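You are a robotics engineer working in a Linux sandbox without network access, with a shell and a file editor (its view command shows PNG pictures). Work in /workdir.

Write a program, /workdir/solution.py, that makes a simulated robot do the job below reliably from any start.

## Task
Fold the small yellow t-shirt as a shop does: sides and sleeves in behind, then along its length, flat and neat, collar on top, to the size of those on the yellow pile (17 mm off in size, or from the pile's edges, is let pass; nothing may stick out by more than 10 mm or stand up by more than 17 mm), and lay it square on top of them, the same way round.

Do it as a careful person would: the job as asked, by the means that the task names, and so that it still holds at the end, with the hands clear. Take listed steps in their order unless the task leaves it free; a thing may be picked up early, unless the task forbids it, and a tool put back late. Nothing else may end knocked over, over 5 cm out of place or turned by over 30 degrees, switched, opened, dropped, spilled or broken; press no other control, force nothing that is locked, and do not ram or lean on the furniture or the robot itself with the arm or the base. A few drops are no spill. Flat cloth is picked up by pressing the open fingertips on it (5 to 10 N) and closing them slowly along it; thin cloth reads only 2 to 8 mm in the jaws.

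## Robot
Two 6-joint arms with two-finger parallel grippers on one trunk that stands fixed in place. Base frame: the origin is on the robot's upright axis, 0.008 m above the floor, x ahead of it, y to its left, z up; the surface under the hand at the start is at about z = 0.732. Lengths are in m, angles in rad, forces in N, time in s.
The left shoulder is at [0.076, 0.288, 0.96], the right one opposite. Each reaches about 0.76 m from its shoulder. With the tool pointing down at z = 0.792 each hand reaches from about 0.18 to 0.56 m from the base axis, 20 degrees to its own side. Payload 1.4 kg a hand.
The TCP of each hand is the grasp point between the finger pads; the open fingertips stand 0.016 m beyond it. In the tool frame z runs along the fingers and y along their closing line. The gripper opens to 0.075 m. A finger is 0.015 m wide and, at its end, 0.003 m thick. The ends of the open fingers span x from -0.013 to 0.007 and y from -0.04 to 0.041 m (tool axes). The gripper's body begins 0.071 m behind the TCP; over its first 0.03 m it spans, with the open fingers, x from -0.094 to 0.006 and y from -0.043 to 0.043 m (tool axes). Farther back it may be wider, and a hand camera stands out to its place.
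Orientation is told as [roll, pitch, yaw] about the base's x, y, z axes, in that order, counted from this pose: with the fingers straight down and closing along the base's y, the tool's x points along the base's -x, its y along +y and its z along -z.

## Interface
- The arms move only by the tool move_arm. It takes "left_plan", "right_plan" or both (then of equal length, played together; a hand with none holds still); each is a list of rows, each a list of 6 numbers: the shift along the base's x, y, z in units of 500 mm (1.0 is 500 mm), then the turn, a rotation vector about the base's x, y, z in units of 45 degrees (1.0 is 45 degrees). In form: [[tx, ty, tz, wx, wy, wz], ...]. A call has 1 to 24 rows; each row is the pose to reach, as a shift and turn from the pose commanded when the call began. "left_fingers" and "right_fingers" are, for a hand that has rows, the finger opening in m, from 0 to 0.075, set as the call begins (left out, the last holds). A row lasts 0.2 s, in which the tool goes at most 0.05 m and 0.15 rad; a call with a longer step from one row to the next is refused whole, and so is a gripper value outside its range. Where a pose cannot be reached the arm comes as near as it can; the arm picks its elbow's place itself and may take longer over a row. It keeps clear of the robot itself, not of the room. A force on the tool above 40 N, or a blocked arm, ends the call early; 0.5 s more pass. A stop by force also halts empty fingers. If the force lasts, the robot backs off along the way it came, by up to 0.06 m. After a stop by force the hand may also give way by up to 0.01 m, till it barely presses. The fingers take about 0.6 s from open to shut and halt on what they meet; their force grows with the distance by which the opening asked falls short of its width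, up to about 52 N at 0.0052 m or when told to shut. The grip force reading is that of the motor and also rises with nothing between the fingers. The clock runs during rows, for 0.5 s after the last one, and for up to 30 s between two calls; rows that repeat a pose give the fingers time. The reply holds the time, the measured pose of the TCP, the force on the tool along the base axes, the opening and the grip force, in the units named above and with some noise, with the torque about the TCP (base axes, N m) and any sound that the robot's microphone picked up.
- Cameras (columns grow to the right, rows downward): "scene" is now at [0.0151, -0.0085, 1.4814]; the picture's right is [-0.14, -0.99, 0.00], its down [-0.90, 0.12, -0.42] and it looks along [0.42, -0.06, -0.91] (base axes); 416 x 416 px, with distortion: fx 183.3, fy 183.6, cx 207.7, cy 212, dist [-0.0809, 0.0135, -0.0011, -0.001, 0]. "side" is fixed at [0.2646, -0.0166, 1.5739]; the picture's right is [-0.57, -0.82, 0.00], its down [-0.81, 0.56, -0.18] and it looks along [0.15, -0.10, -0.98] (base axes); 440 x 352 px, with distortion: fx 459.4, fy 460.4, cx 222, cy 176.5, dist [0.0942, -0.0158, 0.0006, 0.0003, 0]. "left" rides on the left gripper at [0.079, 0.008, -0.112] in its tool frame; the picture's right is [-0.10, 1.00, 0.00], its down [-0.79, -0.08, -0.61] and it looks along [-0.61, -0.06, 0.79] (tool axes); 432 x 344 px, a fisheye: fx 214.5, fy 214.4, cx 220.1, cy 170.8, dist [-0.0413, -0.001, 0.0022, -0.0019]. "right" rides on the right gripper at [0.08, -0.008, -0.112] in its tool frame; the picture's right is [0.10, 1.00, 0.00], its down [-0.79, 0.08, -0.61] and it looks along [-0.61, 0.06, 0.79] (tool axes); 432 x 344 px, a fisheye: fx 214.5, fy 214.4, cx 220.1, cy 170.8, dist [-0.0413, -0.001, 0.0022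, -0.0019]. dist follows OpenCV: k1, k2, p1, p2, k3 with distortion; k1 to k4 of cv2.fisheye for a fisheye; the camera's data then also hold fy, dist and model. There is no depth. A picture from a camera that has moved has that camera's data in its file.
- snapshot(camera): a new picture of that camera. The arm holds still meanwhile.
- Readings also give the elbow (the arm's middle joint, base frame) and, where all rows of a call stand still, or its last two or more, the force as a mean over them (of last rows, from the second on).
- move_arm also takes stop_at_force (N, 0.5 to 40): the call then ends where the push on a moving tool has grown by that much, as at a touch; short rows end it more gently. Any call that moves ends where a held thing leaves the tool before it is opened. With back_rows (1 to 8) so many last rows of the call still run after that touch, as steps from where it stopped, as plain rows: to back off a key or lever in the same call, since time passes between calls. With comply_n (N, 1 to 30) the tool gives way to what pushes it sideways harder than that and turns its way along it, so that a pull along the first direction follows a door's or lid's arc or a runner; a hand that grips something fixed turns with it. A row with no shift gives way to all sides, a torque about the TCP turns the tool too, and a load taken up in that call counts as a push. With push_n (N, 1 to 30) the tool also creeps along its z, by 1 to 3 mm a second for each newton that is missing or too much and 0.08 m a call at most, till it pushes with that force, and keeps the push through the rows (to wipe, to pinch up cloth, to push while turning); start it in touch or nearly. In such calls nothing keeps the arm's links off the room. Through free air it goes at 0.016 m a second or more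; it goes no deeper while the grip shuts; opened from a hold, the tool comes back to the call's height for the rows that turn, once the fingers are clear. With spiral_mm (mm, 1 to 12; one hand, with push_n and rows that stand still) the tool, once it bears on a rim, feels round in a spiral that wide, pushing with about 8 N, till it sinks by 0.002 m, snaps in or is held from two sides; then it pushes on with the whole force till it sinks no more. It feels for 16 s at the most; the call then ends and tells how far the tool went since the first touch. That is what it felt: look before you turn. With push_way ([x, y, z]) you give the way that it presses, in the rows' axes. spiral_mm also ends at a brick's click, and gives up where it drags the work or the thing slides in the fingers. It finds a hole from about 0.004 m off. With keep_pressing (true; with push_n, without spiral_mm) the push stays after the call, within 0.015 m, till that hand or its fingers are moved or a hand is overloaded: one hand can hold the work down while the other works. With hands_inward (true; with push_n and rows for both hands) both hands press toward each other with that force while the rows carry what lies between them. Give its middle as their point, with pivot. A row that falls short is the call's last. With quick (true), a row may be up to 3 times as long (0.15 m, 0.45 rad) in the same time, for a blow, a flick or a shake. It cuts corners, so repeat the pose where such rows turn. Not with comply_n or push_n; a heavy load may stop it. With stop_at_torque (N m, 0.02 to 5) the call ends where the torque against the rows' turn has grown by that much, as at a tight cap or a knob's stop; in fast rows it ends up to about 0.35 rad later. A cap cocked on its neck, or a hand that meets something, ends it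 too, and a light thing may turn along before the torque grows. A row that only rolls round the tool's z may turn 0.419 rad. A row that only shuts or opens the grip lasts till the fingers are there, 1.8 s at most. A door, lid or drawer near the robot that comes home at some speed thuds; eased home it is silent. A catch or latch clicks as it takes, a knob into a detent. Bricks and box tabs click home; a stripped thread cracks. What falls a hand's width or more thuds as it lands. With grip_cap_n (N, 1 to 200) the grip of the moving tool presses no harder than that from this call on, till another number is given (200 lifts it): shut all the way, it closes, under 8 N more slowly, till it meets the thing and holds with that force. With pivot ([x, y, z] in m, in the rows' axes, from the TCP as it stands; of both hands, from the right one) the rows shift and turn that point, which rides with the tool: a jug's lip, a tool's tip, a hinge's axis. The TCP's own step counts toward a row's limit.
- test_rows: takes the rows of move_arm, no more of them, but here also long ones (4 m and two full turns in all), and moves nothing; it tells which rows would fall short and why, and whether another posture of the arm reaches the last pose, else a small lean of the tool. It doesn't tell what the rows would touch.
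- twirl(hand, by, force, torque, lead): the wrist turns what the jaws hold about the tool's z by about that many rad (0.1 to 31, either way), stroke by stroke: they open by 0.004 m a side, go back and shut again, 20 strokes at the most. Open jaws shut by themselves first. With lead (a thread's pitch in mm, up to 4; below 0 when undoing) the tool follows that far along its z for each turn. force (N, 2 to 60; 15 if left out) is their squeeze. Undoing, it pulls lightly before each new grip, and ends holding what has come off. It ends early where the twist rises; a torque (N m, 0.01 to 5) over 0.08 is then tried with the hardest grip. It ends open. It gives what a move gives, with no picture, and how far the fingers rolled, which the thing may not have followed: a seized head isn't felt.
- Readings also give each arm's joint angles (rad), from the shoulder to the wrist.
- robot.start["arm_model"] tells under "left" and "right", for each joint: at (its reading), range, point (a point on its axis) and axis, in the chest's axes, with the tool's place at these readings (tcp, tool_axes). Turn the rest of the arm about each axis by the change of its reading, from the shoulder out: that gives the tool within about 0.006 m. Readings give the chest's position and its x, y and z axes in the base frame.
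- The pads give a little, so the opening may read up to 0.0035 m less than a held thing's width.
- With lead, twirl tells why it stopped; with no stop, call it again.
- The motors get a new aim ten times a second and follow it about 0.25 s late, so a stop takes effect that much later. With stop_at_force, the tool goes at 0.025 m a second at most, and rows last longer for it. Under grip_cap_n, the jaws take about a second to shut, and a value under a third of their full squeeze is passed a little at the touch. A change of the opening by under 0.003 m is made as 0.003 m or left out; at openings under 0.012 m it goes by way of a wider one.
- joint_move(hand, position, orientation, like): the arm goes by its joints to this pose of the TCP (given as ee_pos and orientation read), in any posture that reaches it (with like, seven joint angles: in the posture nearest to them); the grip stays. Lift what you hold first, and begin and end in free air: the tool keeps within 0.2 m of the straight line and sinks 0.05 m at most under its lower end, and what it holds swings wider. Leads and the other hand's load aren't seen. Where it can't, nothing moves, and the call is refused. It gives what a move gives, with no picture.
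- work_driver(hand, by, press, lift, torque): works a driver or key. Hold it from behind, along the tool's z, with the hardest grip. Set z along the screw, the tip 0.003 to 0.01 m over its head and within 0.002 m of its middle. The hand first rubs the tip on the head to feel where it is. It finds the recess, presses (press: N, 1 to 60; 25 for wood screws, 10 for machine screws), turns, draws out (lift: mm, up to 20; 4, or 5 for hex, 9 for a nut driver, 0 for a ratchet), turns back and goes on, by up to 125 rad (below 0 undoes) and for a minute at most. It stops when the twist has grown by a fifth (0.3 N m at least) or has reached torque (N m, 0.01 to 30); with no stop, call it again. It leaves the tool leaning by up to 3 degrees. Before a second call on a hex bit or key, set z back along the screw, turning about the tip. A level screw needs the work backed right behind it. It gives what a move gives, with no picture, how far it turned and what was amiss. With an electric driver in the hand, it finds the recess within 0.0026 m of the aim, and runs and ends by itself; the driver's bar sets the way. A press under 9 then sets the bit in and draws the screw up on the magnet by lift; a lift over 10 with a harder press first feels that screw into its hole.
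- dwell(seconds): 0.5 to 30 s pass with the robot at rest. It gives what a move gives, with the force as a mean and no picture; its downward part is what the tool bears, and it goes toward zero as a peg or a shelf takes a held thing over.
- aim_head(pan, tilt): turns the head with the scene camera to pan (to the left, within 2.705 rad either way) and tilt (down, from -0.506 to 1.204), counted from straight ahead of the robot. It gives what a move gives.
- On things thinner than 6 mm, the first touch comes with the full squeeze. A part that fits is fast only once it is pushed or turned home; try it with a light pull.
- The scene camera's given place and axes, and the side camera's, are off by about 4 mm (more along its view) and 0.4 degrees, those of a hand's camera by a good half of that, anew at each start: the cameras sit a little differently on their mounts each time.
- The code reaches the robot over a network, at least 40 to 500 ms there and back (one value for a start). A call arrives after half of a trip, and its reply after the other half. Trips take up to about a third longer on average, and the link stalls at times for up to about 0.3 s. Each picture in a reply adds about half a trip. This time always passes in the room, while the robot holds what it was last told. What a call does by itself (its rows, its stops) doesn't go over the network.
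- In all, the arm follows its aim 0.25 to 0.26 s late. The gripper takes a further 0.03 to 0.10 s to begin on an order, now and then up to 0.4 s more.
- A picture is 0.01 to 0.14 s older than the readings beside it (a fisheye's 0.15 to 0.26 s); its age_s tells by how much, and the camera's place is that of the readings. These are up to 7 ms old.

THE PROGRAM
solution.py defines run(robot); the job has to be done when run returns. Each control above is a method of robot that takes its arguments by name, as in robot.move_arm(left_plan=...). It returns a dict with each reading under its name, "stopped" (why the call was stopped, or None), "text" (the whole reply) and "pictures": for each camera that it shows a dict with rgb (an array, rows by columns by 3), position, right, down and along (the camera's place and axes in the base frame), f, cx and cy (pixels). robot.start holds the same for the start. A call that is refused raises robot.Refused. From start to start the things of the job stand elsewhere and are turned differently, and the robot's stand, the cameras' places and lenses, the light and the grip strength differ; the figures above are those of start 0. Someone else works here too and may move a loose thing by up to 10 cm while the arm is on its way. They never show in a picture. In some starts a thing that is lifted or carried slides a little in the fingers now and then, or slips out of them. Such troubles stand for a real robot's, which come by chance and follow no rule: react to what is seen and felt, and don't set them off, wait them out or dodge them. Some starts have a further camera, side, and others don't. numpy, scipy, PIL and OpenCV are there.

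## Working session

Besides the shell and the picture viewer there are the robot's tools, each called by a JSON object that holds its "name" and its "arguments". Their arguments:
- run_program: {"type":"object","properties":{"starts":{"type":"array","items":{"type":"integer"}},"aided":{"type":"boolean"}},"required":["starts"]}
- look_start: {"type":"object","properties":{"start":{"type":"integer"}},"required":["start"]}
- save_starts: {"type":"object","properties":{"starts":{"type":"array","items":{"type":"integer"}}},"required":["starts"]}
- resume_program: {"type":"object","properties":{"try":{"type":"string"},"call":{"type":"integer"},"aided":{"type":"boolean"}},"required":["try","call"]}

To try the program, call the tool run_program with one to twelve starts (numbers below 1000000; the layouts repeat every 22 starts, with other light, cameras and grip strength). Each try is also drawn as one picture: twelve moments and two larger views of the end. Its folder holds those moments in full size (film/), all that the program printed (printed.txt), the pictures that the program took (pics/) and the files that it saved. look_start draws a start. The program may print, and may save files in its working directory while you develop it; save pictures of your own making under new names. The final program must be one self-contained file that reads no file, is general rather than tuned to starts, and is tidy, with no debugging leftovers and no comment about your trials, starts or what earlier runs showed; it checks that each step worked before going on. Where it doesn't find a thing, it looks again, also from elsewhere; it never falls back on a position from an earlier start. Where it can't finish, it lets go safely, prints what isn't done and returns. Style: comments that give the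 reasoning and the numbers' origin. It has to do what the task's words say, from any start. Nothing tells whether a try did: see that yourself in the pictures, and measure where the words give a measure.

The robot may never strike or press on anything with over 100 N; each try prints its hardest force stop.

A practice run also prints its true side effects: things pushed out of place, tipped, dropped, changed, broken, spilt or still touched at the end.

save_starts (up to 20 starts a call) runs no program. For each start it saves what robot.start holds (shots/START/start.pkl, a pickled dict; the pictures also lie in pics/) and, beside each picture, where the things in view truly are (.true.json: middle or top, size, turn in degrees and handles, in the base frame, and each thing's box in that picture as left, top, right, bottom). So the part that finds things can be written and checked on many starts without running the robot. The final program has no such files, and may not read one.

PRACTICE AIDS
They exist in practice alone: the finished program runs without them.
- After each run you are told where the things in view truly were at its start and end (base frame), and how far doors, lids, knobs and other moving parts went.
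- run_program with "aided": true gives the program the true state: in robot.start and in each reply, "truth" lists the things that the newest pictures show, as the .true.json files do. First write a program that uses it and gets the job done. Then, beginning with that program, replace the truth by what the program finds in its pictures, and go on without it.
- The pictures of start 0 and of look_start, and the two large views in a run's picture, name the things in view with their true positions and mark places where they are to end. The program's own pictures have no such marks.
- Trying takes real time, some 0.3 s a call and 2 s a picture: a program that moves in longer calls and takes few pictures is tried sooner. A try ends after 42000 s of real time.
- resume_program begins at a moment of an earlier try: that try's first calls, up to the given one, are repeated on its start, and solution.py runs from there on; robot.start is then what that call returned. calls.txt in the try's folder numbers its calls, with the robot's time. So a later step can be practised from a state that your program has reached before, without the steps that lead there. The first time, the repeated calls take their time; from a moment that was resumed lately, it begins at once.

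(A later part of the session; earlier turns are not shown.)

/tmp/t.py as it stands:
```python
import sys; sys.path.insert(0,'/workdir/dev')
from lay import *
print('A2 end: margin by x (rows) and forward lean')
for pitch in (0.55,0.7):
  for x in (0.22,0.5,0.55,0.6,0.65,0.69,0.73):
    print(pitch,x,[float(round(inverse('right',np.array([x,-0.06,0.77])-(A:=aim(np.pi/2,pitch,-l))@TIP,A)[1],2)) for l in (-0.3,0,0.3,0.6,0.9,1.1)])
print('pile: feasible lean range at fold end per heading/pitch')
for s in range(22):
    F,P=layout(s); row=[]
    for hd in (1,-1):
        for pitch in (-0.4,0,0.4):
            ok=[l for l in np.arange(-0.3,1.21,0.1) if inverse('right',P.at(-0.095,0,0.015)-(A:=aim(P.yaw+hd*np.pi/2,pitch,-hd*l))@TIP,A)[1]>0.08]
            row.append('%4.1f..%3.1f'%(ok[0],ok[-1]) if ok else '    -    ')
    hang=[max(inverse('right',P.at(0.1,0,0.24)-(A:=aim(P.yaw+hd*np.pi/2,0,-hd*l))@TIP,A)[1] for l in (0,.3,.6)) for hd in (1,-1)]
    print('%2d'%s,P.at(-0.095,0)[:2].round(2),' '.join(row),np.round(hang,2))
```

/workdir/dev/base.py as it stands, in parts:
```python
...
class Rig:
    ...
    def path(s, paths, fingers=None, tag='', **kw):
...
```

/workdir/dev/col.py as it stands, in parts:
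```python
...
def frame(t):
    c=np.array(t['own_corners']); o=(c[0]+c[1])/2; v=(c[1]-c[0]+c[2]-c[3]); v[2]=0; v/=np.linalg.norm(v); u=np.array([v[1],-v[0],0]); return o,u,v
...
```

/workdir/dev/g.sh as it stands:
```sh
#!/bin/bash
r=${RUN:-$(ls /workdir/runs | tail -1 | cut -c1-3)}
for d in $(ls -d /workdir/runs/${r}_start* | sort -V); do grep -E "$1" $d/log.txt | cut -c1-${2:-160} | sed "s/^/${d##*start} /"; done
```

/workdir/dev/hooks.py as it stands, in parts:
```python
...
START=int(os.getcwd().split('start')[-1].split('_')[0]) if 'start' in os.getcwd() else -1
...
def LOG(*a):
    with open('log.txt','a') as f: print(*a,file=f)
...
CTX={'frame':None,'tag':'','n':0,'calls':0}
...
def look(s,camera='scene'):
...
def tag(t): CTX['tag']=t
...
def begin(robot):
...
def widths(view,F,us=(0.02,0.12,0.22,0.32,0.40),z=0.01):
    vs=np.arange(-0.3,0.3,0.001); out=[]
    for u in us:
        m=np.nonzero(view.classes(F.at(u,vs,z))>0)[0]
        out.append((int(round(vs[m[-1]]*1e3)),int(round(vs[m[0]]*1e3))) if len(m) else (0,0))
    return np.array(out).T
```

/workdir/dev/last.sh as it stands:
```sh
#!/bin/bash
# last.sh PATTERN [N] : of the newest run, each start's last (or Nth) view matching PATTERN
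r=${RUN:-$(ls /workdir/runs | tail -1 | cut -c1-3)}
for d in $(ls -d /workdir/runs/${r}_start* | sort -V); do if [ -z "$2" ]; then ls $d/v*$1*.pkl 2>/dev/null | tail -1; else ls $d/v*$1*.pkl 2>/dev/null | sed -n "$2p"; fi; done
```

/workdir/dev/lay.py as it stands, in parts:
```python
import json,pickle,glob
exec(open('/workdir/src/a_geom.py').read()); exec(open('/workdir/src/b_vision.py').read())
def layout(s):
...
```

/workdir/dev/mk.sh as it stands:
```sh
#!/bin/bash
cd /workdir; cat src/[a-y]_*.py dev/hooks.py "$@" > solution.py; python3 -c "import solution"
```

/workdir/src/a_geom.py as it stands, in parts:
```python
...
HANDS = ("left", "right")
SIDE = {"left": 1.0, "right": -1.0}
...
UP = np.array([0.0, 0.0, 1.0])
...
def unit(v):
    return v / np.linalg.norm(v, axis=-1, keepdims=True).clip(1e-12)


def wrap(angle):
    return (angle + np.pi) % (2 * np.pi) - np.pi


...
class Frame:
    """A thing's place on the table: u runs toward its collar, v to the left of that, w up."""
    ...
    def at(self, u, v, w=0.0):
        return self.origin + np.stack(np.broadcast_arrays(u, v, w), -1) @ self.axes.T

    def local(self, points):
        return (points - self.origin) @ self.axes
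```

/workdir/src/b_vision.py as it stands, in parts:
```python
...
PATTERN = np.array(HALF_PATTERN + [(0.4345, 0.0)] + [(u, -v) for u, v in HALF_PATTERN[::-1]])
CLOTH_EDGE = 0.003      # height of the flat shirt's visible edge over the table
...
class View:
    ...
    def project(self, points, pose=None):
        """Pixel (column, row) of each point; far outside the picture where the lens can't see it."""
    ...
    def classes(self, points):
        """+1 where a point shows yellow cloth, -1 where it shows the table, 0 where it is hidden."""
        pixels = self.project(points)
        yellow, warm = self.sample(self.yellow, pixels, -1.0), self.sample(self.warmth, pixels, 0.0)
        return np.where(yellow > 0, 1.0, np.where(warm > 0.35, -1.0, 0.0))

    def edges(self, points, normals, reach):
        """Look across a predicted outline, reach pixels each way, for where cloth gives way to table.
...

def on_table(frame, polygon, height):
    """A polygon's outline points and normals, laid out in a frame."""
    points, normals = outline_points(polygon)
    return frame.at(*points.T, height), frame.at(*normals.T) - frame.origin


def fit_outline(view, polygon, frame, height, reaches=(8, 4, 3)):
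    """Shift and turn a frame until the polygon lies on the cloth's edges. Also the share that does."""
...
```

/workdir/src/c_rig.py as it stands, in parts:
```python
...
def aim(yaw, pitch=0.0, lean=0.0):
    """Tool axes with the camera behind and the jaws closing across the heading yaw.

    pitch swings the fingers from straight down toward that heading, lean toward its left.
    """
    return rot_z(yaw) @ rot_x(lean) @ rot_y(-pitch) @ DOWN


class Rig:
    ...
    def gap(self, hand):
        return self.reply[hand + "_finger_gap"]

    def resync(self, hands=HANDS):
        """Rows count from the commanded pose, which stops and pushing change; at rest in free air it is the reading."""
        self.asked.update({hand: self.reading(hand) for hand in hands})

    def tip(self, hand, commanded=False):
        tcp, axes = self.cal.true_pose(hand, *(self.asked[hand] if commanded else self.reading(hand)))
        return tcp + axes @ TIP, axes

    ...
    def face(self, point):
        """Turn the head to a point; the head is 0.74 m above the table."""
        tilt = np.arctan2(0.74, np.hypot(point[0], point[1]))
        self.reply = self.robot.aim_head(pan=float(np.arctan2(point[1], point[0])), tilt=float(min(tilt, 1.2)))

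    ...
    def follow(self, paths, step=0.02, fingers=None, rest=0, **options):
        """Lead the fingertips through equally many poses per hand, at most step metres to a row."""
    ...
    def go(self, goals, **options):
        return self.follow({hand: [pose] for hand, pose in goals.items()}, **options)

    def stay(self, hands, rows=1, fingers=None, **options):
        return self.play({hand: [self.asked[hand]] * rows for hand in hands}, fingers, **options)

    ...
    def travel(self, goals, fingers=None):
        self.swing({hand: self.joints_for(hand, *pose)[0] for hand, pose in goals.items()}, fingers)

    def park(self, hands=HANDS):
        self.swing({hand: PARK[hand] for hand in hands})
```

```bash
cd /workdir && sed -i "s#exec(open('/workdir/src/b_vision.py').read())#exec(open('/workdir/src/b_vision.py').read()); exec(open('/workdir/src/c_rig.py').read())#" dev/lay.py && python3 /tmp/t.py
```

```text
A2 end: margin by x (rows) and forward lean
0.55 0.22 [0.7, 0.47, 0.28, 0.15, 0.11, -0.06]
0.55 0.5 [0.03, 0.72, 0.94, 0.9, 0.66, 0.29]
0.55 0.55 [-0.46, 0.25, 0.9, 0.86, 0.78, 0.44]
0.55 0.6 [-0.95, -0.23, 0.47, 0.83, 0.76, 0.59]
0.55 0.65 [-1.43, -0.72, -0.0, 0.63, 0.73, 0.67]
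0.55 0.69 [-1.83, -1.1, -0.39, 0.25, 0.72, 0.66]
0.55 0.73 [-2.22, -1.49, -0.77, -0.13, 0.36, 0.55]
0.7 0.22 [0.58, 0.35, 0.16, 0.03, -0.19, -0.55]
0.7 0.5 [0.18, 0.86, 0.92, 0.87, 0.57, 0.22]
0.7 0.55 [-0.31, 0.37, 0.88, 0.83, 0.72, 0.39]
0.7 0.6 [-0.81, -0.12, 0.56, 0.8, 0.73, 0.55]
0.7 0.65 [-1.31, -0.61, 0.08, 0.68, 0.71, 0.65]
0.7 0.69 [-1.7, -1.0, -0.31, 0.3, 0.7, 0.64]
0.7 0.73 [-2.1, -1.4, -0.71, -0.09, 0.36, 0.54]
pile: feasible lean range at fold end per heading/pitch
 0 [ 0.26 -0.47] -0.3..0.7 -0.3..0.5 -0.3..0.1 -0.3..1.2 -0.3..0.7 -0.3..0.5 [0.46 0.73]
 1 [ 0.41 -0.21] -0.3..1.2 -0.3..1.2 -0.3..1.0 -0.3..0.9 -0.3..1.0     -     [0.35 0.28]
 2 [ 0.32 -0.41] -0.3..0.7 -0.3..0.6 -0.3..0.1 -0.3..1.2 -0.3..0.8 -0.3..0.6 [0.43 0.72]
 3 [ 0.28 -0.44] -0.3..0.3     -         -     -0.3..1.2 -0.3..1.2 -0.3..0.6 [0.14 0.63]
 4 [ 0.27 -0.49] -0.3..-0.3     -         -     -0.3..1.2 -0.3..1.2 -0.3..1.1 [0.07 0.57]
 5 [ 0.34 -0.53]     -         -         -      0.0..1.2 -0.3..1.2 -0.3..1.2 [-0.12  0.19]
 6 [ 0.48 -0.28] -0.3..1.1 -0.3..1.1 -0.2..1.2 -0.1..1.2 -0.3..1.2 -0.3..1.1 [ 0.01 -0.15]
 7 [ 0.35 -0.38]     -         -         -     -0.3..1.2 -0.3..1.2 -0.3..1.2 [-0.    0.52]
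 8 [ 0.25 -0.43] -0.3..0.3 -0.3..-0.3     -     -0.3..1.2 -0.3..1.2 -0.3..0.4 [0.21 0.65]
 9 [ 0.29 -0.39] -0.3..0.6 -0.3..0.5 -0.3..0.1 -0.3..1.2 -0.3..0.7 -0.3..0.5 [0.46 0.73]
10 [ 0.34 -0.31] -0.3..0.8 -0.3..0.6 -0.3..0.3 -0.3..1.2 -0.3..0.8 -0.3..0.6 [0.47 0.7 ]
11 [ 0.21 -0.45] -0.3..0.0     -         -     -0.3..1.2 -0.3..1.2 -0.3..0.4 [0.1  0.64]
12 [ 0.29 -0.55]     -         -         -     -0.2..1.2 -0.3..1.2 -0.3..1.2 [-0.1   0.44]
13 [ 0.32 -0.5 ] -0.3..1.2 -0.3..0.9 -0.3..0.9 -0.3..1.1 -0.3..0.9 -0.3..0.9 [0.59 0.57]
14 [ 0.45 -0.48] -0.3..1.0  1.2..1.2     -      0.1..1.2 -0.2..1.2 -0.3..1.1 [ 0.08 -0.3 ]
15 [ 0.28 -0.53] -0.3..1.0 -0.3..0.8 -0.3..1.0 -0.3..1.2 -0.3..1.0 -0.3..0.8 [0.46 0.69]
16 [ 0.27 -0.33] -0.3..0.8 -0.3..0.4 -0.3..0.4 -0.3..1.2 -0.3..0.4 -0.3..0.4 [0.59 0.63]
17 [ 0.39 -0.37] -0.3..1.0 -0.3..0.9 -0.3..1.1 -0.3..1.2 -0.3..1.1 -0.3..0.9 [0.43 0.47]
18 [ 0.32 -0.43] -0.3..-0.2     -         -     -0.3..1.2 -0.3..1.2 -0.3..0.9 [0.09 0.57]
19 [ 0.26 -0.43] -0.3..1.0 -0.3..0.5 -0.3..0.5 -0.3..0.9 -0.3..0.5 -0.3..0.5 [0.6 0.6]
20 [ 0.4  -0.33] -0.3..1.0 -0.3..1.0 -0.3..0.2 -0.3..1.2 -0.3..1.1 -0.3..0.9 [0.41 0.45]
21 [ 0.25 -0.43] -0.3..0.4 -0.3..0.4     -     -0.3..1.2 -0.3..0.9 -0.3..0.4 [0.33 0.74]
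```

```bash
cd /workdir && python3 - <<'E'
s=open('src/b_vision.py').read()
s=s.replace('''

def on_table(frame''','''
    def trace(self, frame, a, b, height, reach=9):
        """The cloth's edge (u, v) near the line from a to b, with the table to that line's left."""
        share = np.linspace(0, 1, 2 + int(np.linalg.norm(np.subtract(b, a)) / 0.005))[:, None]
        points = frame.at(*(a + share * np.subtract(b, a)).T, height)
        normal = unit(np.cross(UP, points[-1] - points[0]))
        points, found, across = self.edges(points, np.tile(normal, (len(points), 1)), reach)
        for _ in range(2):
            pixels = self.project(points)
            per_metre = np.sum((self.project(points + 0.001 * normal) - pixels) * across, 1) / 0.001
            points = points + (np.sum((found - pixels) * across, 1) / per_metre)[:, None] * normal
        return frame.local(points)[:, :2]


def on_table(frame''')
open('src/b_vision.py','w').write(s)
s=open('src/a_geom.py').read()
s+='''
    def moved(self, u, v, turn=0.0, w=0.0):
        return Frame(*self.at(u, v, w), self.yaw + turn)
'''
open('src/a_geom.py','w').write(s)
E
cat > dev/p1.py <<'E'
SBASE=dict(t=0.5,beta=0.5,op=0.022,out=0.004,a1=0.15,op2=0.022,sweep=0.03,hend=0.02,um=0.0,du=0.016,k=0.55,rho=0.55,rho1=0.4,late=0.0)
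DOWNWARD=dict(push_n=5,push_way=[0,0,-1])
def side_fold(rig,F,side,V,line=0.093,extra=0.0):
    h='left' if side>0 else 'right'; P=dict(SBASE,**V); rho=P['rho']
    u,v=np.array([0.247,0.204])+P['t']*np.array([0.091,0.058])
    b=P['op']/2-P['out']; u+=b*np.sin(rho); v-=b*np.cos(rho); d=v-line
    def pose(s,dz=0.0,din=0.0):
        th=np.pi*s; g=np.clip(((1-np.cos(th))/2-P['late'])/(1-P['late']),0,1)
        return F.at(u-din*np.sin(P['rho1'])+P['um']*np.sin(th)+P['du']*g,side*(line+d*np.cos(th)-din*np.cos(P['rho1'])),P['k']*d*np.sin(th)+(P['hend']+extra)*s+dz), aim(F.yaw+side*(rho-(rho+P['rho1'])*s),P['beta']+0.15*s,side*P['a1']*s)
    tag('over'); rig.travel({h:pose(0,0.06)},fingers=P['op'])
    rig.go({h:pose(0,0.008)})
    tag('press'); rig.stay([h],5,**DOWNWARD)
    tag('shut'); rig.stay([h],3,fingers=0,**DOWNWARD); g=rig.gap(h)
    tag('lift'); rig.resync([h]); rig.go({h:pose(0.1,0.012)},step=0.015); rig.resync([h])
    tag('end'); r=rig.follow({h:[pose(s) for s in np.linspace(0.2,1,14)]},step=0.045)
    rig.look(h)
    tag('open'); rig.stay([h],1,fingers=P['op2'])
    tag('away'); r2=rig.follow({h:[pose(1,0,P['sweep']),pose(1,0.03,P['sweep'])]},step=0.012)
    tag('park'); rig.go({h:(pose(1,0.08)[0],pose(0.8)[1])},step=0.03); rig.park([h]); view=rig.look(); w=widths(view,F)
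    LOG('RES',side,V,'gap %.1f'%(g*1e3),'edge',abs(w[0 if side>0 else 1]),r or '',r2 or '')
    return view
def strip_frame(view,F,u0=0.02,u1=0.40):
    L=view.trace(F,(u0,0.093),(u1,0.093),0.008); R=view.trace(F,(u1,-0.093),(u0,-0.093),0.008)
    l,r=np.polyfit(*L.T,1),np.polyfit(*R.T,1); m=(l+r)/2
    return F.moved(0,m[1],np.arctan(m[0])),np.polyval(l-r,[u0,u1])
LBASE=dict(hands=HANDS,v=0.06,op=0.026,out=0.004,pitch=0.65,drag=0.0,k=0.55,a1=0.85,hend=0.025,sweep=0.03,uend=0.425)
def length_fold(rig,F,V):
    P=dict(LBASE,**V); H=P['hands']; b=P['op']/2-P['out']
    def pose(h,G,u,z,lean=0.0): return G.at(u,SIDE[h]*P['v'],z),aim(G.yaw-SIDE[h]*np.pi/2,P['pitch'],SIDE[h]*lean)
    tag('lover'); rig.travel({h:(pose(h,F,b+0.03,0.07)[0]+[0,0.03*SIDE[h],0],pose(h,F,0,0)[1]) for h in H},fingers=P['op'])
    r0=rig.follow({h:[pose(h,F,b,0.03),pose(h,F,b,0.01)] for h in H})
    tag('lpress'); rig.stay(H,5,**DOWNWARD)
    tag('lshut'); rig.stay(H,3,fingers=0,**DOWNWARD); g=[round(rig.gap(h)*1e3,1) for h in H]; rig.look('right')
    tag('llift'); rig.resync(H); rig.go({h:pose(h,F,b+0.005,0.035) for h in H},step=0.015); rig.resync(H)
    G=F; uend=P['uend']-b; d=(uend-b)/2; s0=0.15
    if P['drag']:
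        tag('ldrag'); rig.follow({h:[pose(h,F,b+0.005,P['drag']),pose(h,F,b+0.06,0.17)] for h in H},step=0.03)
        view=rig.look(); rig.look('right'); us=np.arange(0.2,0.47,0.001)
        far=np.median([us[np.nonzero(view.classes(F.at(us,v,0.007))>0)[0][-1]] for v in (-0.02,-0.01,0,0.01,0.02)])
        G=F.moved(far-0.435,0); LOG('RES dragged',round(far-0.435,3)); s0=0.55
    tag('lmid'); path=lambda ss:{h:[pose(h,G,b+d-d*np.cos(np.pi*s),P['k']*d*np.sin(np.pi*s)+P['hend']*s,P['a1']*max(0,s-0.4)/0.6) for s in ss] for h in H}
    r=rig.follow(path(np.arange(s0,0.71,0.05)),step=0.045); rig.look(); rig.look('right')
    tag('lend'); r=r or rig.follow(path(np.linspace(0.75,1,6)),step=0.045); rig.look('right')
    tag('lopen'); rig.stay(H,1,fingers=0.022)
    tag('laway'); r2=rig.follow({h:[pose(h,G,uend+P['sweep'],P['hend']+z,P['a1']) for z in (0,0.03)] for h in H},step=0.012)
    tag('lpark'); rig.go({h:(pose(h,G,uend,0.11)[0]+[0,0.03*SIDE[h],0],pose(h,G,0,0,P['a1'])[1]) for h in H},step=0.03); rig.park(H); view=rig.look(); rig.look('side')
    G,w=strip_frame(view,G,0.24,0.40); e=view.trace(G,(0.21,-0.06),(0.21,0.06),0.014,14); u=np.median(e[:,0])
    LOG('RES len',V,'gap',g,'w',(w*1e3).round(),'fold',round(u,3),r0 or '',r or '',r2 or '')
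    return G.moved(u,0)
PBASE=dict(a0=0.15,op=0.05,out=0.006,slide=0.0,over=0.03,a1=0.3,hend=0.025,sweep=0.025,L=0.215)
def place(rig,G,pile,V):
    P=dict(PBASE,**V); h='right'; a=P['a0']; b=P['op']/2*np.cos(a)-P['out']; low=P['op']/2*np.sin(a)
    def pose(u,z,lean): return G.at(u,0,z),aim(G.yaw+np.pi/2,0.0,-lean)
    tag('pover'); rig.travel({h:pose(b,0.09,a)},fingers=P['op']); r=rig.go({h:pose(b,low+0.012,a)},step=0.015)
    tag('ppress'); rig.stay([h],6,**DOWNWARD)
    if P['slide']:
        z=G.local(rig.tip(h)[0])[2]; rig.resync([h]); rig.go({h:pose(b,z+0.012,a)}); rig.resync([h]); b0=b; b+=P['slide']
        rig.follow({h:[pose(b0,z,a),pose(b,z,a)]},step=0.008)
    rig.look(h)
    tag('pshut'); rig.stay([h],4,fingers=0,**DOWNWARD); g=rig.gap(h); rig.look(h)
    tag('plift'); rig.resync([h]); rig.go({h:pose(b,0.05,a)},step=0.015); rig.resync([h])
    r=r or rig.go({h:pose(b,0.30,0)},step=0.03); rig.look(h); rig.look()
    top=pile.at(-0.1+P['L']+P['over']-0.02,0,P['L']+0.03); p0=rig.tip(h,True)[0]; y0,y1=G.yaw+np.pi/2,pile.yaw-np.pi/2
    tag('pturn'); r=r or rig.follow({h:[(p0+(top-p0)*s,aim(y0+(y1-y0)*s)) for s in np.linspace(0,1,31)[1:]]}); rig.look()
    def lay(u,z,lean): return pile.at(u,0,z),aim(y1,0.0,lean)
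    u0=pile.local(top)[0]
    tag('play'); r=r or rig.follow({h:[lay(u0+(-0.1-u0)*s,P['hend']+(P['L']+0.005-P['hend'])*(1-s**1.25),P['a1']*s) for s in np.linspace(0,1,16)]},step=0.03); rig.look(h)
    tag('popen'); rig.stay([h],1,fingers=0.04); rig.look(h)
    tag('paway'); r=r or rig.follow({h:[lay(-0.1-P['sweep'],P['hend']+z,P['a1']*f) for z,f in ((0.005,0.5),(0.06,0))]},step=0.012)
    rig.go({h:lay(-0.03,0.13,0)},step=0.03); rig.look(h)
    tag('done'); CTX['frame']=pile.moved(-0.22,0); rig.park([h]); rig.face(pile.origin); rig.look()
    LOG('RES place',V,'gap %.1f'%(g*1e3),r or '')
def run(robot):
    rig,F=begin(robot); V=VAR[START//22%len(VAR)]
    th=robot.snapshot(camera='scene')['truth']; sh=[t for t in th if 'own_corners' in t][0]; off=F.at(-0.003,0,0.006)-np.mean(sh['own_corners'][:2],0)
    p=max([t for t in th if t['name'].startswith('folded')],key=lambda t:t['centre'][2]); pile=Frame(*(np.array([*p['centre'][:2],p['foot_top_z'][1]])+off),wrap(np.radians(p['yaw']+90)))
    view=side_fold(rig,F,-1,V[0]); F2,share=fit_outline(view,PATTERN[:12],F,CLOTH_EDGE)
    view=side_fold(rig,F2,1,V[0],extra=0.006); tag('strip'); rig.look('side')
    G,w=strip_frame(view,F2); e=view.trace(G,(0,-0.075),(0,0.075),0.006); G=G.moved(np.median(e[abs(e[:,1])>0.04,0]),0)
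    LOG('RES strip',(w*1e3).round())
    G=length_fold(rig,G,V[1]); place(rig,G,pile,V[2])
E
cat > dev/v.py <<'E'
ONE=dict(hands=['right'],v=0.0,pitch=0.4)
DR=dict(drag=0.24,a1=0.2)
VAR=[({},{},{}),
 (dict(k=0.4),DR,dict(a0=0.5)),
 (dict(late=0.5),dict(DR,**ONE),dict(a0=1.0,slide=0.035,op=0.06)),
 (dict(late=0.5,um=-0.015),dict(k=0.4),dict(a0=1.0,slide=0.035,op=0.06)),
 (dict(t=0.62),DR,dict(op=0.035)),
 (dict(t=0.62,k=0.4,late=0.5),ONE,dict(op=0.07,a0=0.2)),
 (dict(hend=0.03),dict(k=0.75),dict(a0=0.5,op=0.06,slide=0.015)),
 (dict(hend=0.014,sweep=0.04),dict(DR,k=0.75),dict(op=0.07,a0=0.2))]
E
dev/mk.sh dev/p1.py dev/v.py
```

```text
(no output)
```

{"name": "run_program", "arguments": {"starts": [195,41,63,85,107,129,151,173], "aided": true}}

```text
start 195: the program ran to its end; ended at 141 s after 69 calls; force stops 0; side effects: none; picture: runs/012_start195/film.png
truly, at the start (base frame, m): small yellow t-shirt middle [0.449, -0.004, 0.737], its own corners (two of the hem, then the upper outer ends) [[0.207, -0.155, 0.737], [0.229, 0.178, 0.737], [0.58, 0.24, 0.738], [0.546, -0.263, 0.738]], the middle of its top edge [0.651, -0.017, 0.737], 100% lying open; folded yellow t-shirt middle [0.341, -0.481, 0.766], turned -123.0 degrees; folded yellow t-shirt middle [0.351, -0.478, 0.745], turned -126.0 degrees
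truly, at the end (base frame, m): small yellow t-shirt middle [0.483, 0.002, 0.747], its own corners (two of the hem, then the upper outer ends) [[0.587, -0.069, 0.752], [0.582, 0.05, 0.759], [0.502, -0.059, 0.745], [0.499, 0.059, 0.745]], the middle of its top edge [0.582, 0.001, 0.737], 26% lying open; folded yellow t-shirt middle [0.341, -0.481, 0.766], turned -123.0 degrees; folded yellow t-shirt middle [0.351, -0.478, 0.745], turned -126.0 degrees

start 41: the program ran to its end; ended at 116 s after 70 calls; force stops 0; side effects: none; picture: runs/012_start41/film.png
truly, at the start (base frame, m): small yellow t-shirt middle [0.449, -0.004, 0.751], its own corners (two of the hem, then the upper outer ends) [[0.207, -0.155, 0.75], [0.229, 0.178, 0.751], [0.58, 0.24, 0.751], [0.546, -0.263, 0.751]], the middle of its top edge [0.651, -0.017, 0.75], 100% lying open; folded yellow t-shirt middle [0.341, -0.481, 0.78], turned -123.0 degrees; folded yellow t-shirt middle [0.351, -0.478, 0.759], turned -126.0 degrees
truly, at the end (base frame, m): small yellow t-shirt middle [0.341, -0.008, 0.788], its own corners (two of the hem, then the upper outer ends) [[0.356, -0.055, 0.751], [0.37, 0.035, 0.75], [0.324, -0.06, 0.754], [0.342, 0.011, 0.782]], the middle of its top edge [0.326, -0.006, 0.751], 14% lying open; folded yellow t-shirt middle [0.341, -0.481, 0.78], turned -123.0 degrees; folded yellow t-shirt middle [0.351, -0.478, 0.759], turned -126.0 degrees

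start 63: the program crashed; ended at 67 s after 39 calls; force stops 0; side effects: ww tee is still touched; picture: runs/012_start63/film.png
truly, at the start (base frame, m): small yellow t-shirt middle [0.449, -0.004, 0.745], its own corners (two of the hem, then the upper outer ends) [[0.207, -0.155, 0.744], [0.229, 0.178, 0.745], [0.58, 0.24, 0.745], [0.546, -0.263, 0.745]], the middle of its top edge [0.651, -0.017, 0.744], 100% lying open; folded yellow t-shirt middle [0.341, -0.481, 0.774], turned -123.0 degrees; folded yellow t-shirt middle [0.351, -0.478, 0.752], turned -126.0 degrees
truly, at the end (base frame, m): small yellow t-shirt middle [0.349, 0.009, 0.777], its own corners (two of the hem, then the upper outer ends) [[0.313, 0.019, 0.79], [0.247, 0.021, 0.893], [0.42, -0.058, 0.767], [0.413, 0.022, 0.762]], the middle of its top edge [0.512, -0.004, 0.744], 30% lying open
Traceback (most recent call last):
  File "solution.py", line 682, in run
    G=length_fold(rig,G,V[1]); place(rig,G,pile,V[2])
  File "solution.py", line 640, in length_fold
    far=np.median([us[np.nonzero(view.classes(F.at(us,v,0.007))>0)[0][-1]] for v in (-0.02,-0.01,0,0.01,0.02)])
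                      ~~~~~~~~~~~~~~~~~~~~~~~~~~~~~~~~~~~~~~~~~~~~~~~^^^^
IndexError: index -1 is out of bounds for axis 0 with size 0

start 85: the program ran to its end; ended at 123 s after 71 calls; force stops 0; side effects: none; picture: runs/012_start85/film.png
truly, at the start (base frame, m): small yellow t-shirt middle [0.449, -0.004, 0.741], its own corners (two of the hem, then the upper outer ends) [[0.207, -0.155, 0.741], [0.229, 0.178, 0.741], [0.58, 0.24, 0.742], [0.546, -0.263, 0.742]], the middle of its top edge [0.651, -0.017, 0.741], 100% lying open; folded yellow t-shirt middle [0.341, -0.481, 0.77], turned -123.0 degrees; folded yellow t-shirt middle [0.351, -0.478, 0.749], turned -126.0 degrees
truly, at the end (base frame, m): small yellow t-shirt middle [0.49, 0.007, 0.776], its own corners (two of the hem, then the upper outer ends) [[0.54, -0.064, 0.749], [0.552, 0.033, 0.744], [0.515, -0.01, 0.762], [0.509, 0.01, 0.761]], the middle of its top edge [0.537, 0.013, 0.744], 18% lying open; folded yellow t-shirt middle [0.341, -0.481, 0.77], turned -123.0 degrees; folded yellow t-shirt middle [0.351, -0.478, 0.749], turned -126.0 degrees

start 107: the program ran to its end; ended at 106 s after 70 calls; force stops 0; side effects: none; picture: runs/012_start107/film.png
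truly, at the start (base frame, m): small yellow t-shirt middle [0.449, -0.004, 0.738], its own corners (two of the hem, then the upper outer ends) [[0.207, -0.155, 0.737], [0.229, 0.178, 0.737], [0.58, 0.24, 0.738], [0.546, -0.263, 0.738]], the middle of its top edge [0.651, -0.017, 0.737], 100% lying open; folded yellow t-shirt middle [0.341, -0.481, 0.766], turned -123.0 degrees; folded yellow t-shirt middle [0.351, -0.478, 0.745], turned -126.0 degrees
truly, at the end (base frame, m): small yellow t-shirt middle [0.315, -0.013, 0.76], its own corners (two of the hem, then the upper outer ends) [[0.388, -0.059, 0.74], [0.369, 0.049, 0.737], [0.332, -0.065, 0.736], [0.335, 0.052, 0.754]], the middle of its top edge [0.323, 0.001, 0.737], 19% lying open; folded yellow t-shirt middle [0.341, -0.481, 0.766], turned -123.0 degrees; folded yellow t-shirt middle [0.351, -0.478, 0.745], turned -126.0 degrees

start 129: the program ran to its end; ended at 127 s after 69 calls; force stops 0; side effects: none; picture: runs/012_start129/film.png
truly, at the start (base frame, m): small yellow t-shirt middle [0.449, -0.004, 0.75], its own corners (two of the hem, then the upper outer ends) [[0.207, -0.155, 0.75], [0.229, 0.178, 0.75], [0.58, 0.24, 0.751], [0.546, -0.263, 0.75]], the middle of its top edge [0.651, -0.017, 0.75], 100% lying open; folded yellow t-shirt middle [0.341, -0.481, 0.779], turned -123.0 degrees; folded yellow t-shirt middle [0.351, -0.478, 0.758], turned -126.0 degrees
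truly, at the end (base frame, m): small yellow t-shirt middle [0.464, 0.012, 0.762], its own corners (two of the hem, then the upper outer ends) [[0.437, -0.003, 0.764], [0.556, 0.028, 0.763], [0.504, -0.022, 0.757], [0.474, 0.015, 0.765]], the middle of its top edge [0.573, -0.003, 0.75], 26% lying open; folded yellow t-shirt middle [0.341, -0.481, 0.779], turned -123.0 degrees; folded yellow t-shirt middle [0.351, -0.478, 0.758], turned -126.0 degrees

start 151: the program ran to its end; ended at 120 s after 71 calls; force stops 0; side effects: none; picture: runs/012_start151/film.png
truly, at the start (base frame, m): small yellow t-shirt middle [0.449, -0.004, 0.752], its own corners (two of the hem, then the upper outer ends) [[0.207, -0.155, 0.752], [0.229, 0.178, 0.752], [0.58, 0.24, 0.753], [0.546, -0.263, 0.752]], the middle of its top edge [0.651, -0.017, 0.751], 100% lying open; folded yellow t-shirt middle [0.341, -0.481, 0.781], turned -123.0 degrees; folded yellow t-shirt middle [0.351, -0.478, 0.76], turned -126.0 degrees
truly, at the end (base frame, m): small yellow t-shirt middle [0.441, 0.008, 0.77], its own corners (two of the hem, then the upper outer ends) [[0.543, -0.081, 0.767], [0.497, 0.106, 0.752], [0.451, -0.069, 0.762], [0.431, 0.032, 0.756]], the middle of its top edge [0.527, -0.003, 0.751], 24% lying open; folded yellow t-shirt middle [0.341, -0.481, 0.781], turned -123.0 degrees; folded yellow t-shirt middle [0.351, -0.478, 0.76], turned -126.0 degrees

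start 173: the program ran to its end; ended at 120 s after 70 calls; force stops 0; side effects: none; picture: runs/012_start173/film.png
truly, at the start (base frame, m): small yellow t-shirt middle [0.449, -0.004, 0.739], its own corners (two of the hem, then the upper outer ends) [[0.207, -0.155, 0.739], [0.229, 0.178, 0.739], [0.58, 0.24, 0.74], [0.546, -0.263, 0.74]], the middle of its top edge [0.651, -0.017, 0.739], 100% lying open; folded yellow t-shirt middle [0.341, -0.481, 0.768], turned -123.0 degrees; folded yellow t-shirt middle [0.351, -0.478, 0.747], turned -126.0 degrees
truly, at the end (base frame, m): small yellow t-shirt middle [0.342, 0.005, 0.773], its own corners (two of the hem, then the upper outer ends) [[0.386, -0.058, 0.743], [0.4, 0.058, 0.738], [0.344, -0.061, 0.767], [0.321, 0.053, 0.749]], the middle of its top edge [0.346, 0.004, 0.739], 16% lying open; folded yellow t-shirt middle [0.341, -0.481, 0.768], turned -123.0 degrees; folded yellow t-shirt middle [0.351, -0.478, 0.747], turned -126.0 degrees
```

```bash
cd /workdir; dev/g.sh "RES" 190 | sed -E "s/\{[^}]*\}//"; W=220 C=8 python3 dev/vw.py $(dev/last.sh side_strip) $(dev/last.sh side_lpark) $(dev/last.sh scene_done)
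```

```text
41 RES -1  gap 1.7 edge [85 87 85 89 94]  
41 RES 1  gap 2.0 edge [83 86 88 89 89]  
41 RES strip [168. 163.]
41 RES dragged -0.141
41 RES len  gap [2.6, 2.6] w [171. 173.] fold 0.233   
41 RES place  gap 4.0 right hand out of reach, approached as far as the arm can: row 7 (row 7: joint 4 at its end (1 is at the shoulder); short by 0.009 m and 0.017 rad)
63 RES -1  gap 1.8 edge [85 87 87 90 93]  
63 RES 1  gap 2.0 edge [85 88 88 91 88]  
63 RES strip [170. 162.]
85 RES -1  gap 1.9 edge [94 92 88 86 87]  
85 RES 1  gap 1.7 edge [85 86 87 90 90]  
85 RES strip [180. 157.]
85 RES len  gap [2.1, 3.2] w [167. 173.] fold 0.257   
85 RES place  gap 5.9 right hand out of reach, approached as far as the arm can: row 6 (row 6: the arm can't take that pose from this posture; short by 0.
107 RES -1  gap 1.9 edge [86 87 86 87 87]  
107 RES 1  gap 1.9 edge [83 88 88 92 92]  
107 RES strip [170. 161.]
107 RES dragged -0.136
107 RES len  gap [2.2, 2.2] w [171. 168.] fold 0.228   
107 RES place  gap 4.8 right hand out of reach, approached as far as the arm can: row 7 (row 7: joint 4 at its end (1 is at the shoulder); short by 0.016 m and 0.017 rad)
129 RES -1  gap 1.8 edge [85 86 86 90 93]  
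129 RES 1  gap 1.3 edge [90 91 88 92 89]  
129 RES strip [174. 168.]
129 RES len  gap [1.9] w [175. 180.] fold 0.219   
129 RES place  gap 7.6 right hand out of reach, approached as far as the arm can: row 3 (row 3: joint 4 at its end (1 is at the shoulder); short by 0.021 m and 0.017 rad)
151 RES -1  gap 1.5 edge [90 90 87 84 86]  
151 RES 1  gap 4.0 edge [96 84 83 88 92]  
151 RES strip [191. 151.]
151 RES len  gap [1.9, 2.5] w [166. 190.] fold 0.228   
151 RES place  gap 8.1 right hand out of reach, approached as far as the arm can: row 5 (row 5: joint 4 at its end (1 is at the shoulder); short by 0.029 m
173 RES -1  gap 1.5 edge [92 92 90 90 91]  
173 RES 1  gap 1.9 edge [83 86 87 92 91]  
173 RES strip [180. 168.]
173 RES dragged -0.132
173 RES len  gap [2.2, 3.3] w [182. 183.] fold 0.233   
173 RES place  gap 8.1 right hand out of reach, approached as far as the arm can: row 7 (row 7: joint 4 at its end (1 is at the shoulder); short by 0.022 m and 0.017 rad)
195 RES -1  gap 1.6 edge [86 87 88 91 95]  
195 RES 1  gap 1.6 edge [86 88 89 94 96]  
195 RES strip [170. 175.]
195 RES len  gap [2.4, 2.4] w [169. 184.] fold 0.232   
195 RES place  gap 8.4 right hand out of reach, approached as far as the arm can: row 3 (row 3: joint 4 at its end (1 is at the shoulder); short by 0.026 m and 0.017 rad)
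```

View /tmp/a.png

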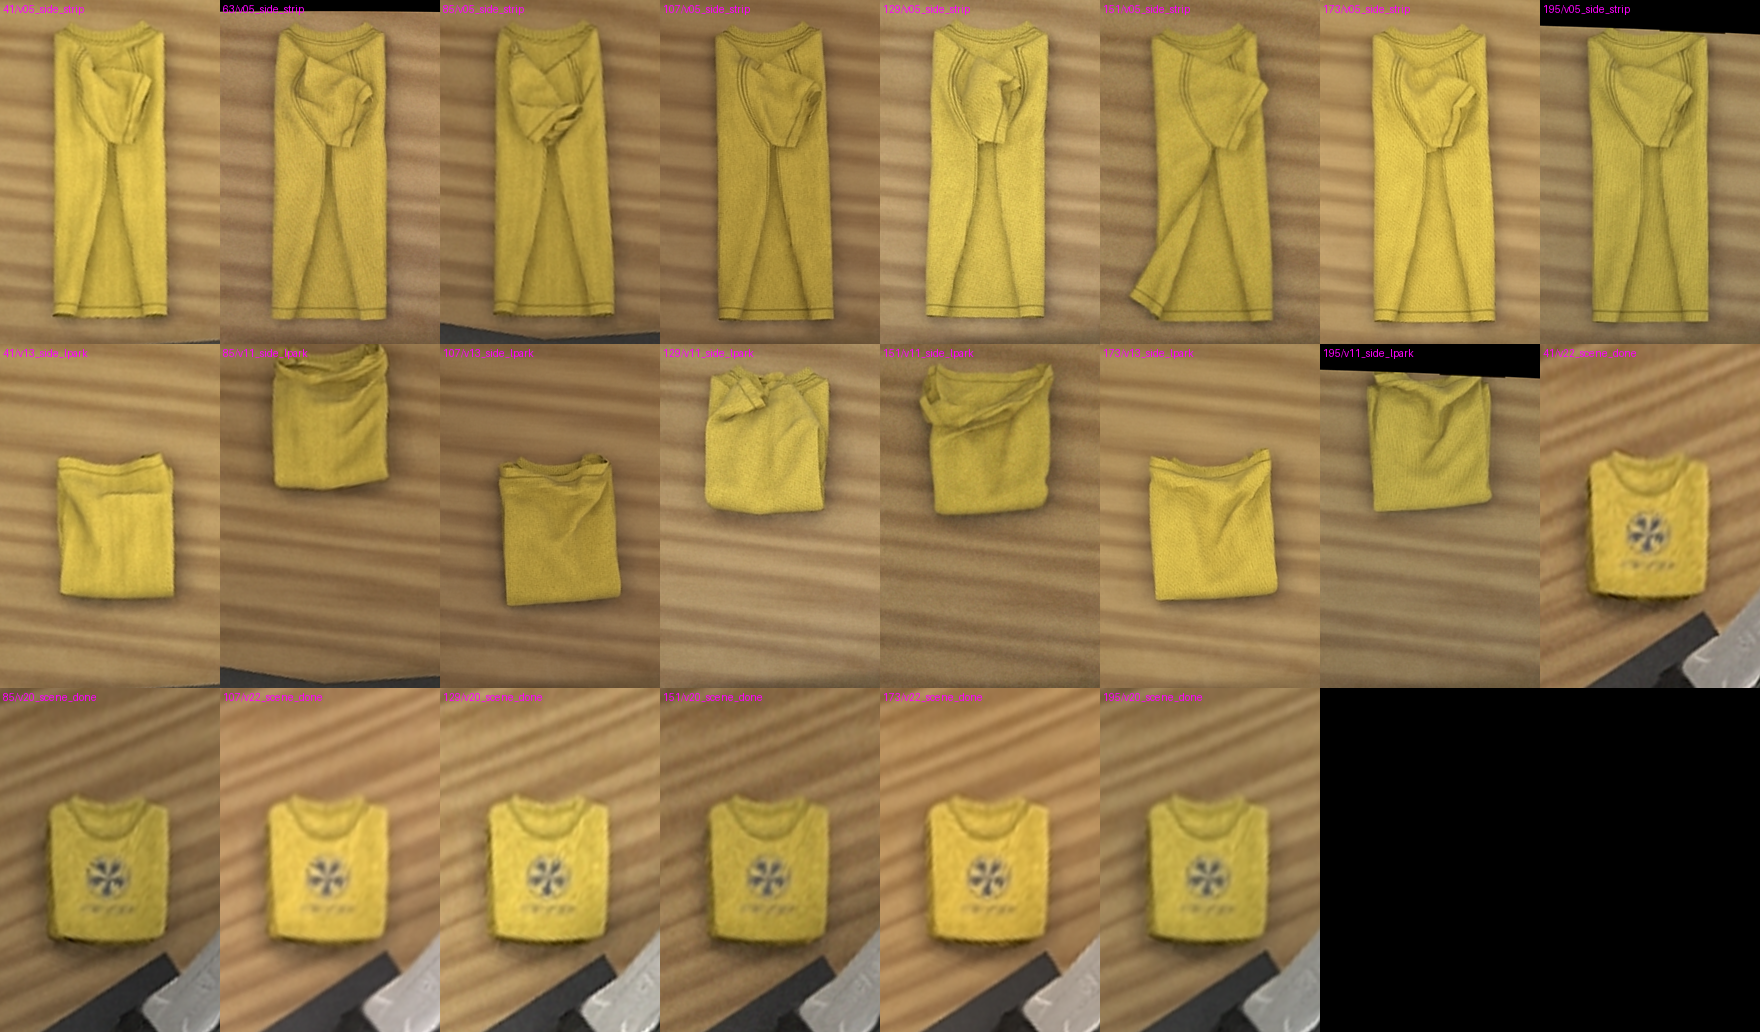

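```bash
cd /workdir && for s in 41 85 107 129 151 173 195; do echo $s $(grep -o "top [0-9]*" runs/012_start$s/log.txt | cut -c5- | tr '\n' ' '); done; grep " r tip" runs/012_start41/log.txt | awk '{print $1,$2,$3}' | tr '\n' ';'; C=5 S=0.8 RAW=1 python3 dev/vw.py $(for s in 41 107 173 85; do ls runs/012_start$s/v*{right_lend,right_ppress,right_pshut,right_plift,scene_plift}.pkl; done)
```

```text
41 31 45 185 121 52 251 251 63
85 47 56 98 54 218 218 62
107 37 36 189 127 47 254 254 21
129 40 57 116 62 153 153 10
151 35 37 157 54 192 192 14
173 30 36 186 157 42 265 265 71
195 31 35 122 46 136 136
over t=9.6 rt=6;over t=10.9 rt=8;press t=12.6 rt=18;shut t=14.1 rt=34;lift t=15.2 rt=44;end t=18.7 rt=76;open t=20.1 rt=90;away t=22.1 rt=99;park t=23.2 rt=100;park t=30.4 rt=103;lover t=60.9 rt=222;lover t=62.5 rt=228;lpress t=64.2 rt=245;lshut t=66.0 rt=268;llift t=67.4 rt=286;ldrag t=70.3 rt=347;lmid t=72.6 rt=403;lend t=75.1 rt=463;lopen t=76.5 rt=500;laway t=78.4 rt=551;lpark t=79.7 rt=566;lpark t=85.1 rt=569;pover t=91.2 rt=574;pover t=92.9 rt=581;ppress t=94.8 rt=612;pshut t=97.6 rt=676;plift t=99.2 rt=712;plift t=101.2 rt=751;popen t=103.5 rt=786;paway t=106.1 rt=824;done t=113.8 rt=830;
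```

View /tmp/a.png

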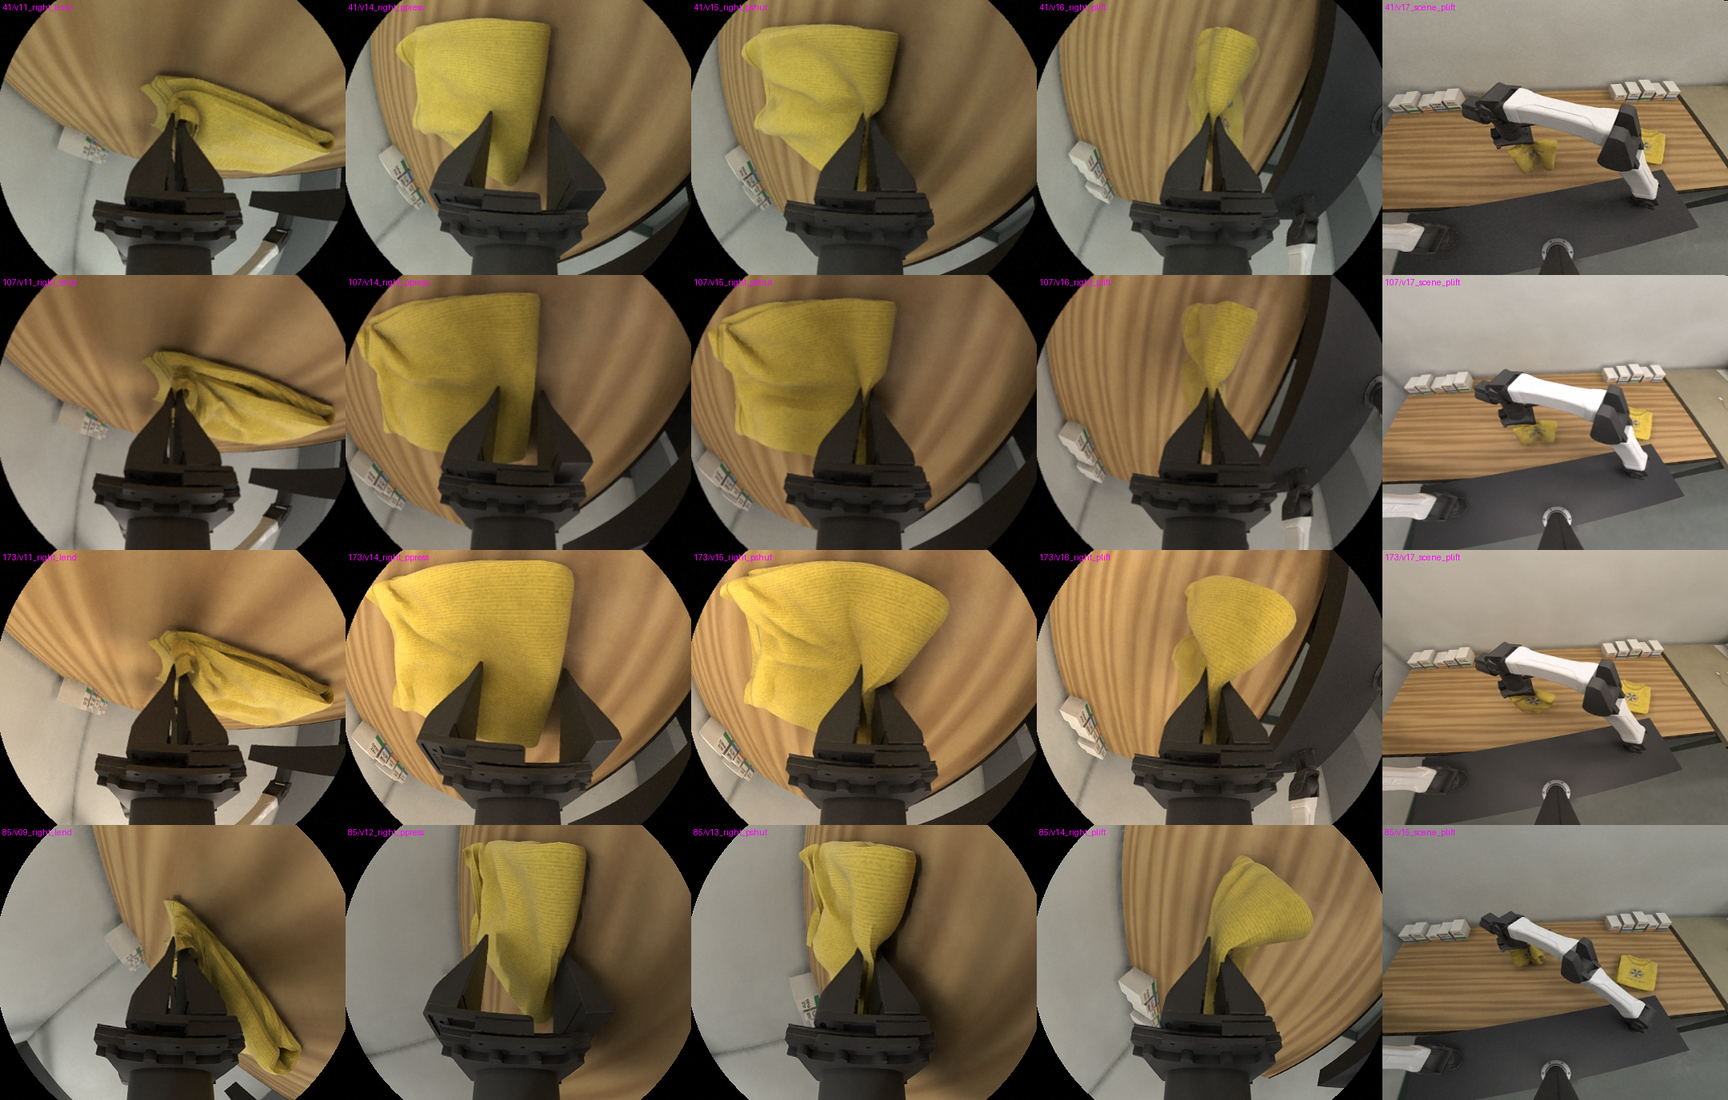

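```bash
cd /workdir && R=0.0006 U=0.33 Z=0.02 S=0.9 python3 dev/vw.py $(for s in 41 173 195; do ls runs/012_start$s/v*{right_end,left_end,side_strip}.pkl; ls runs/012_start$s/v*right_lshut.pkl; done)
```

```text
(no output)
```

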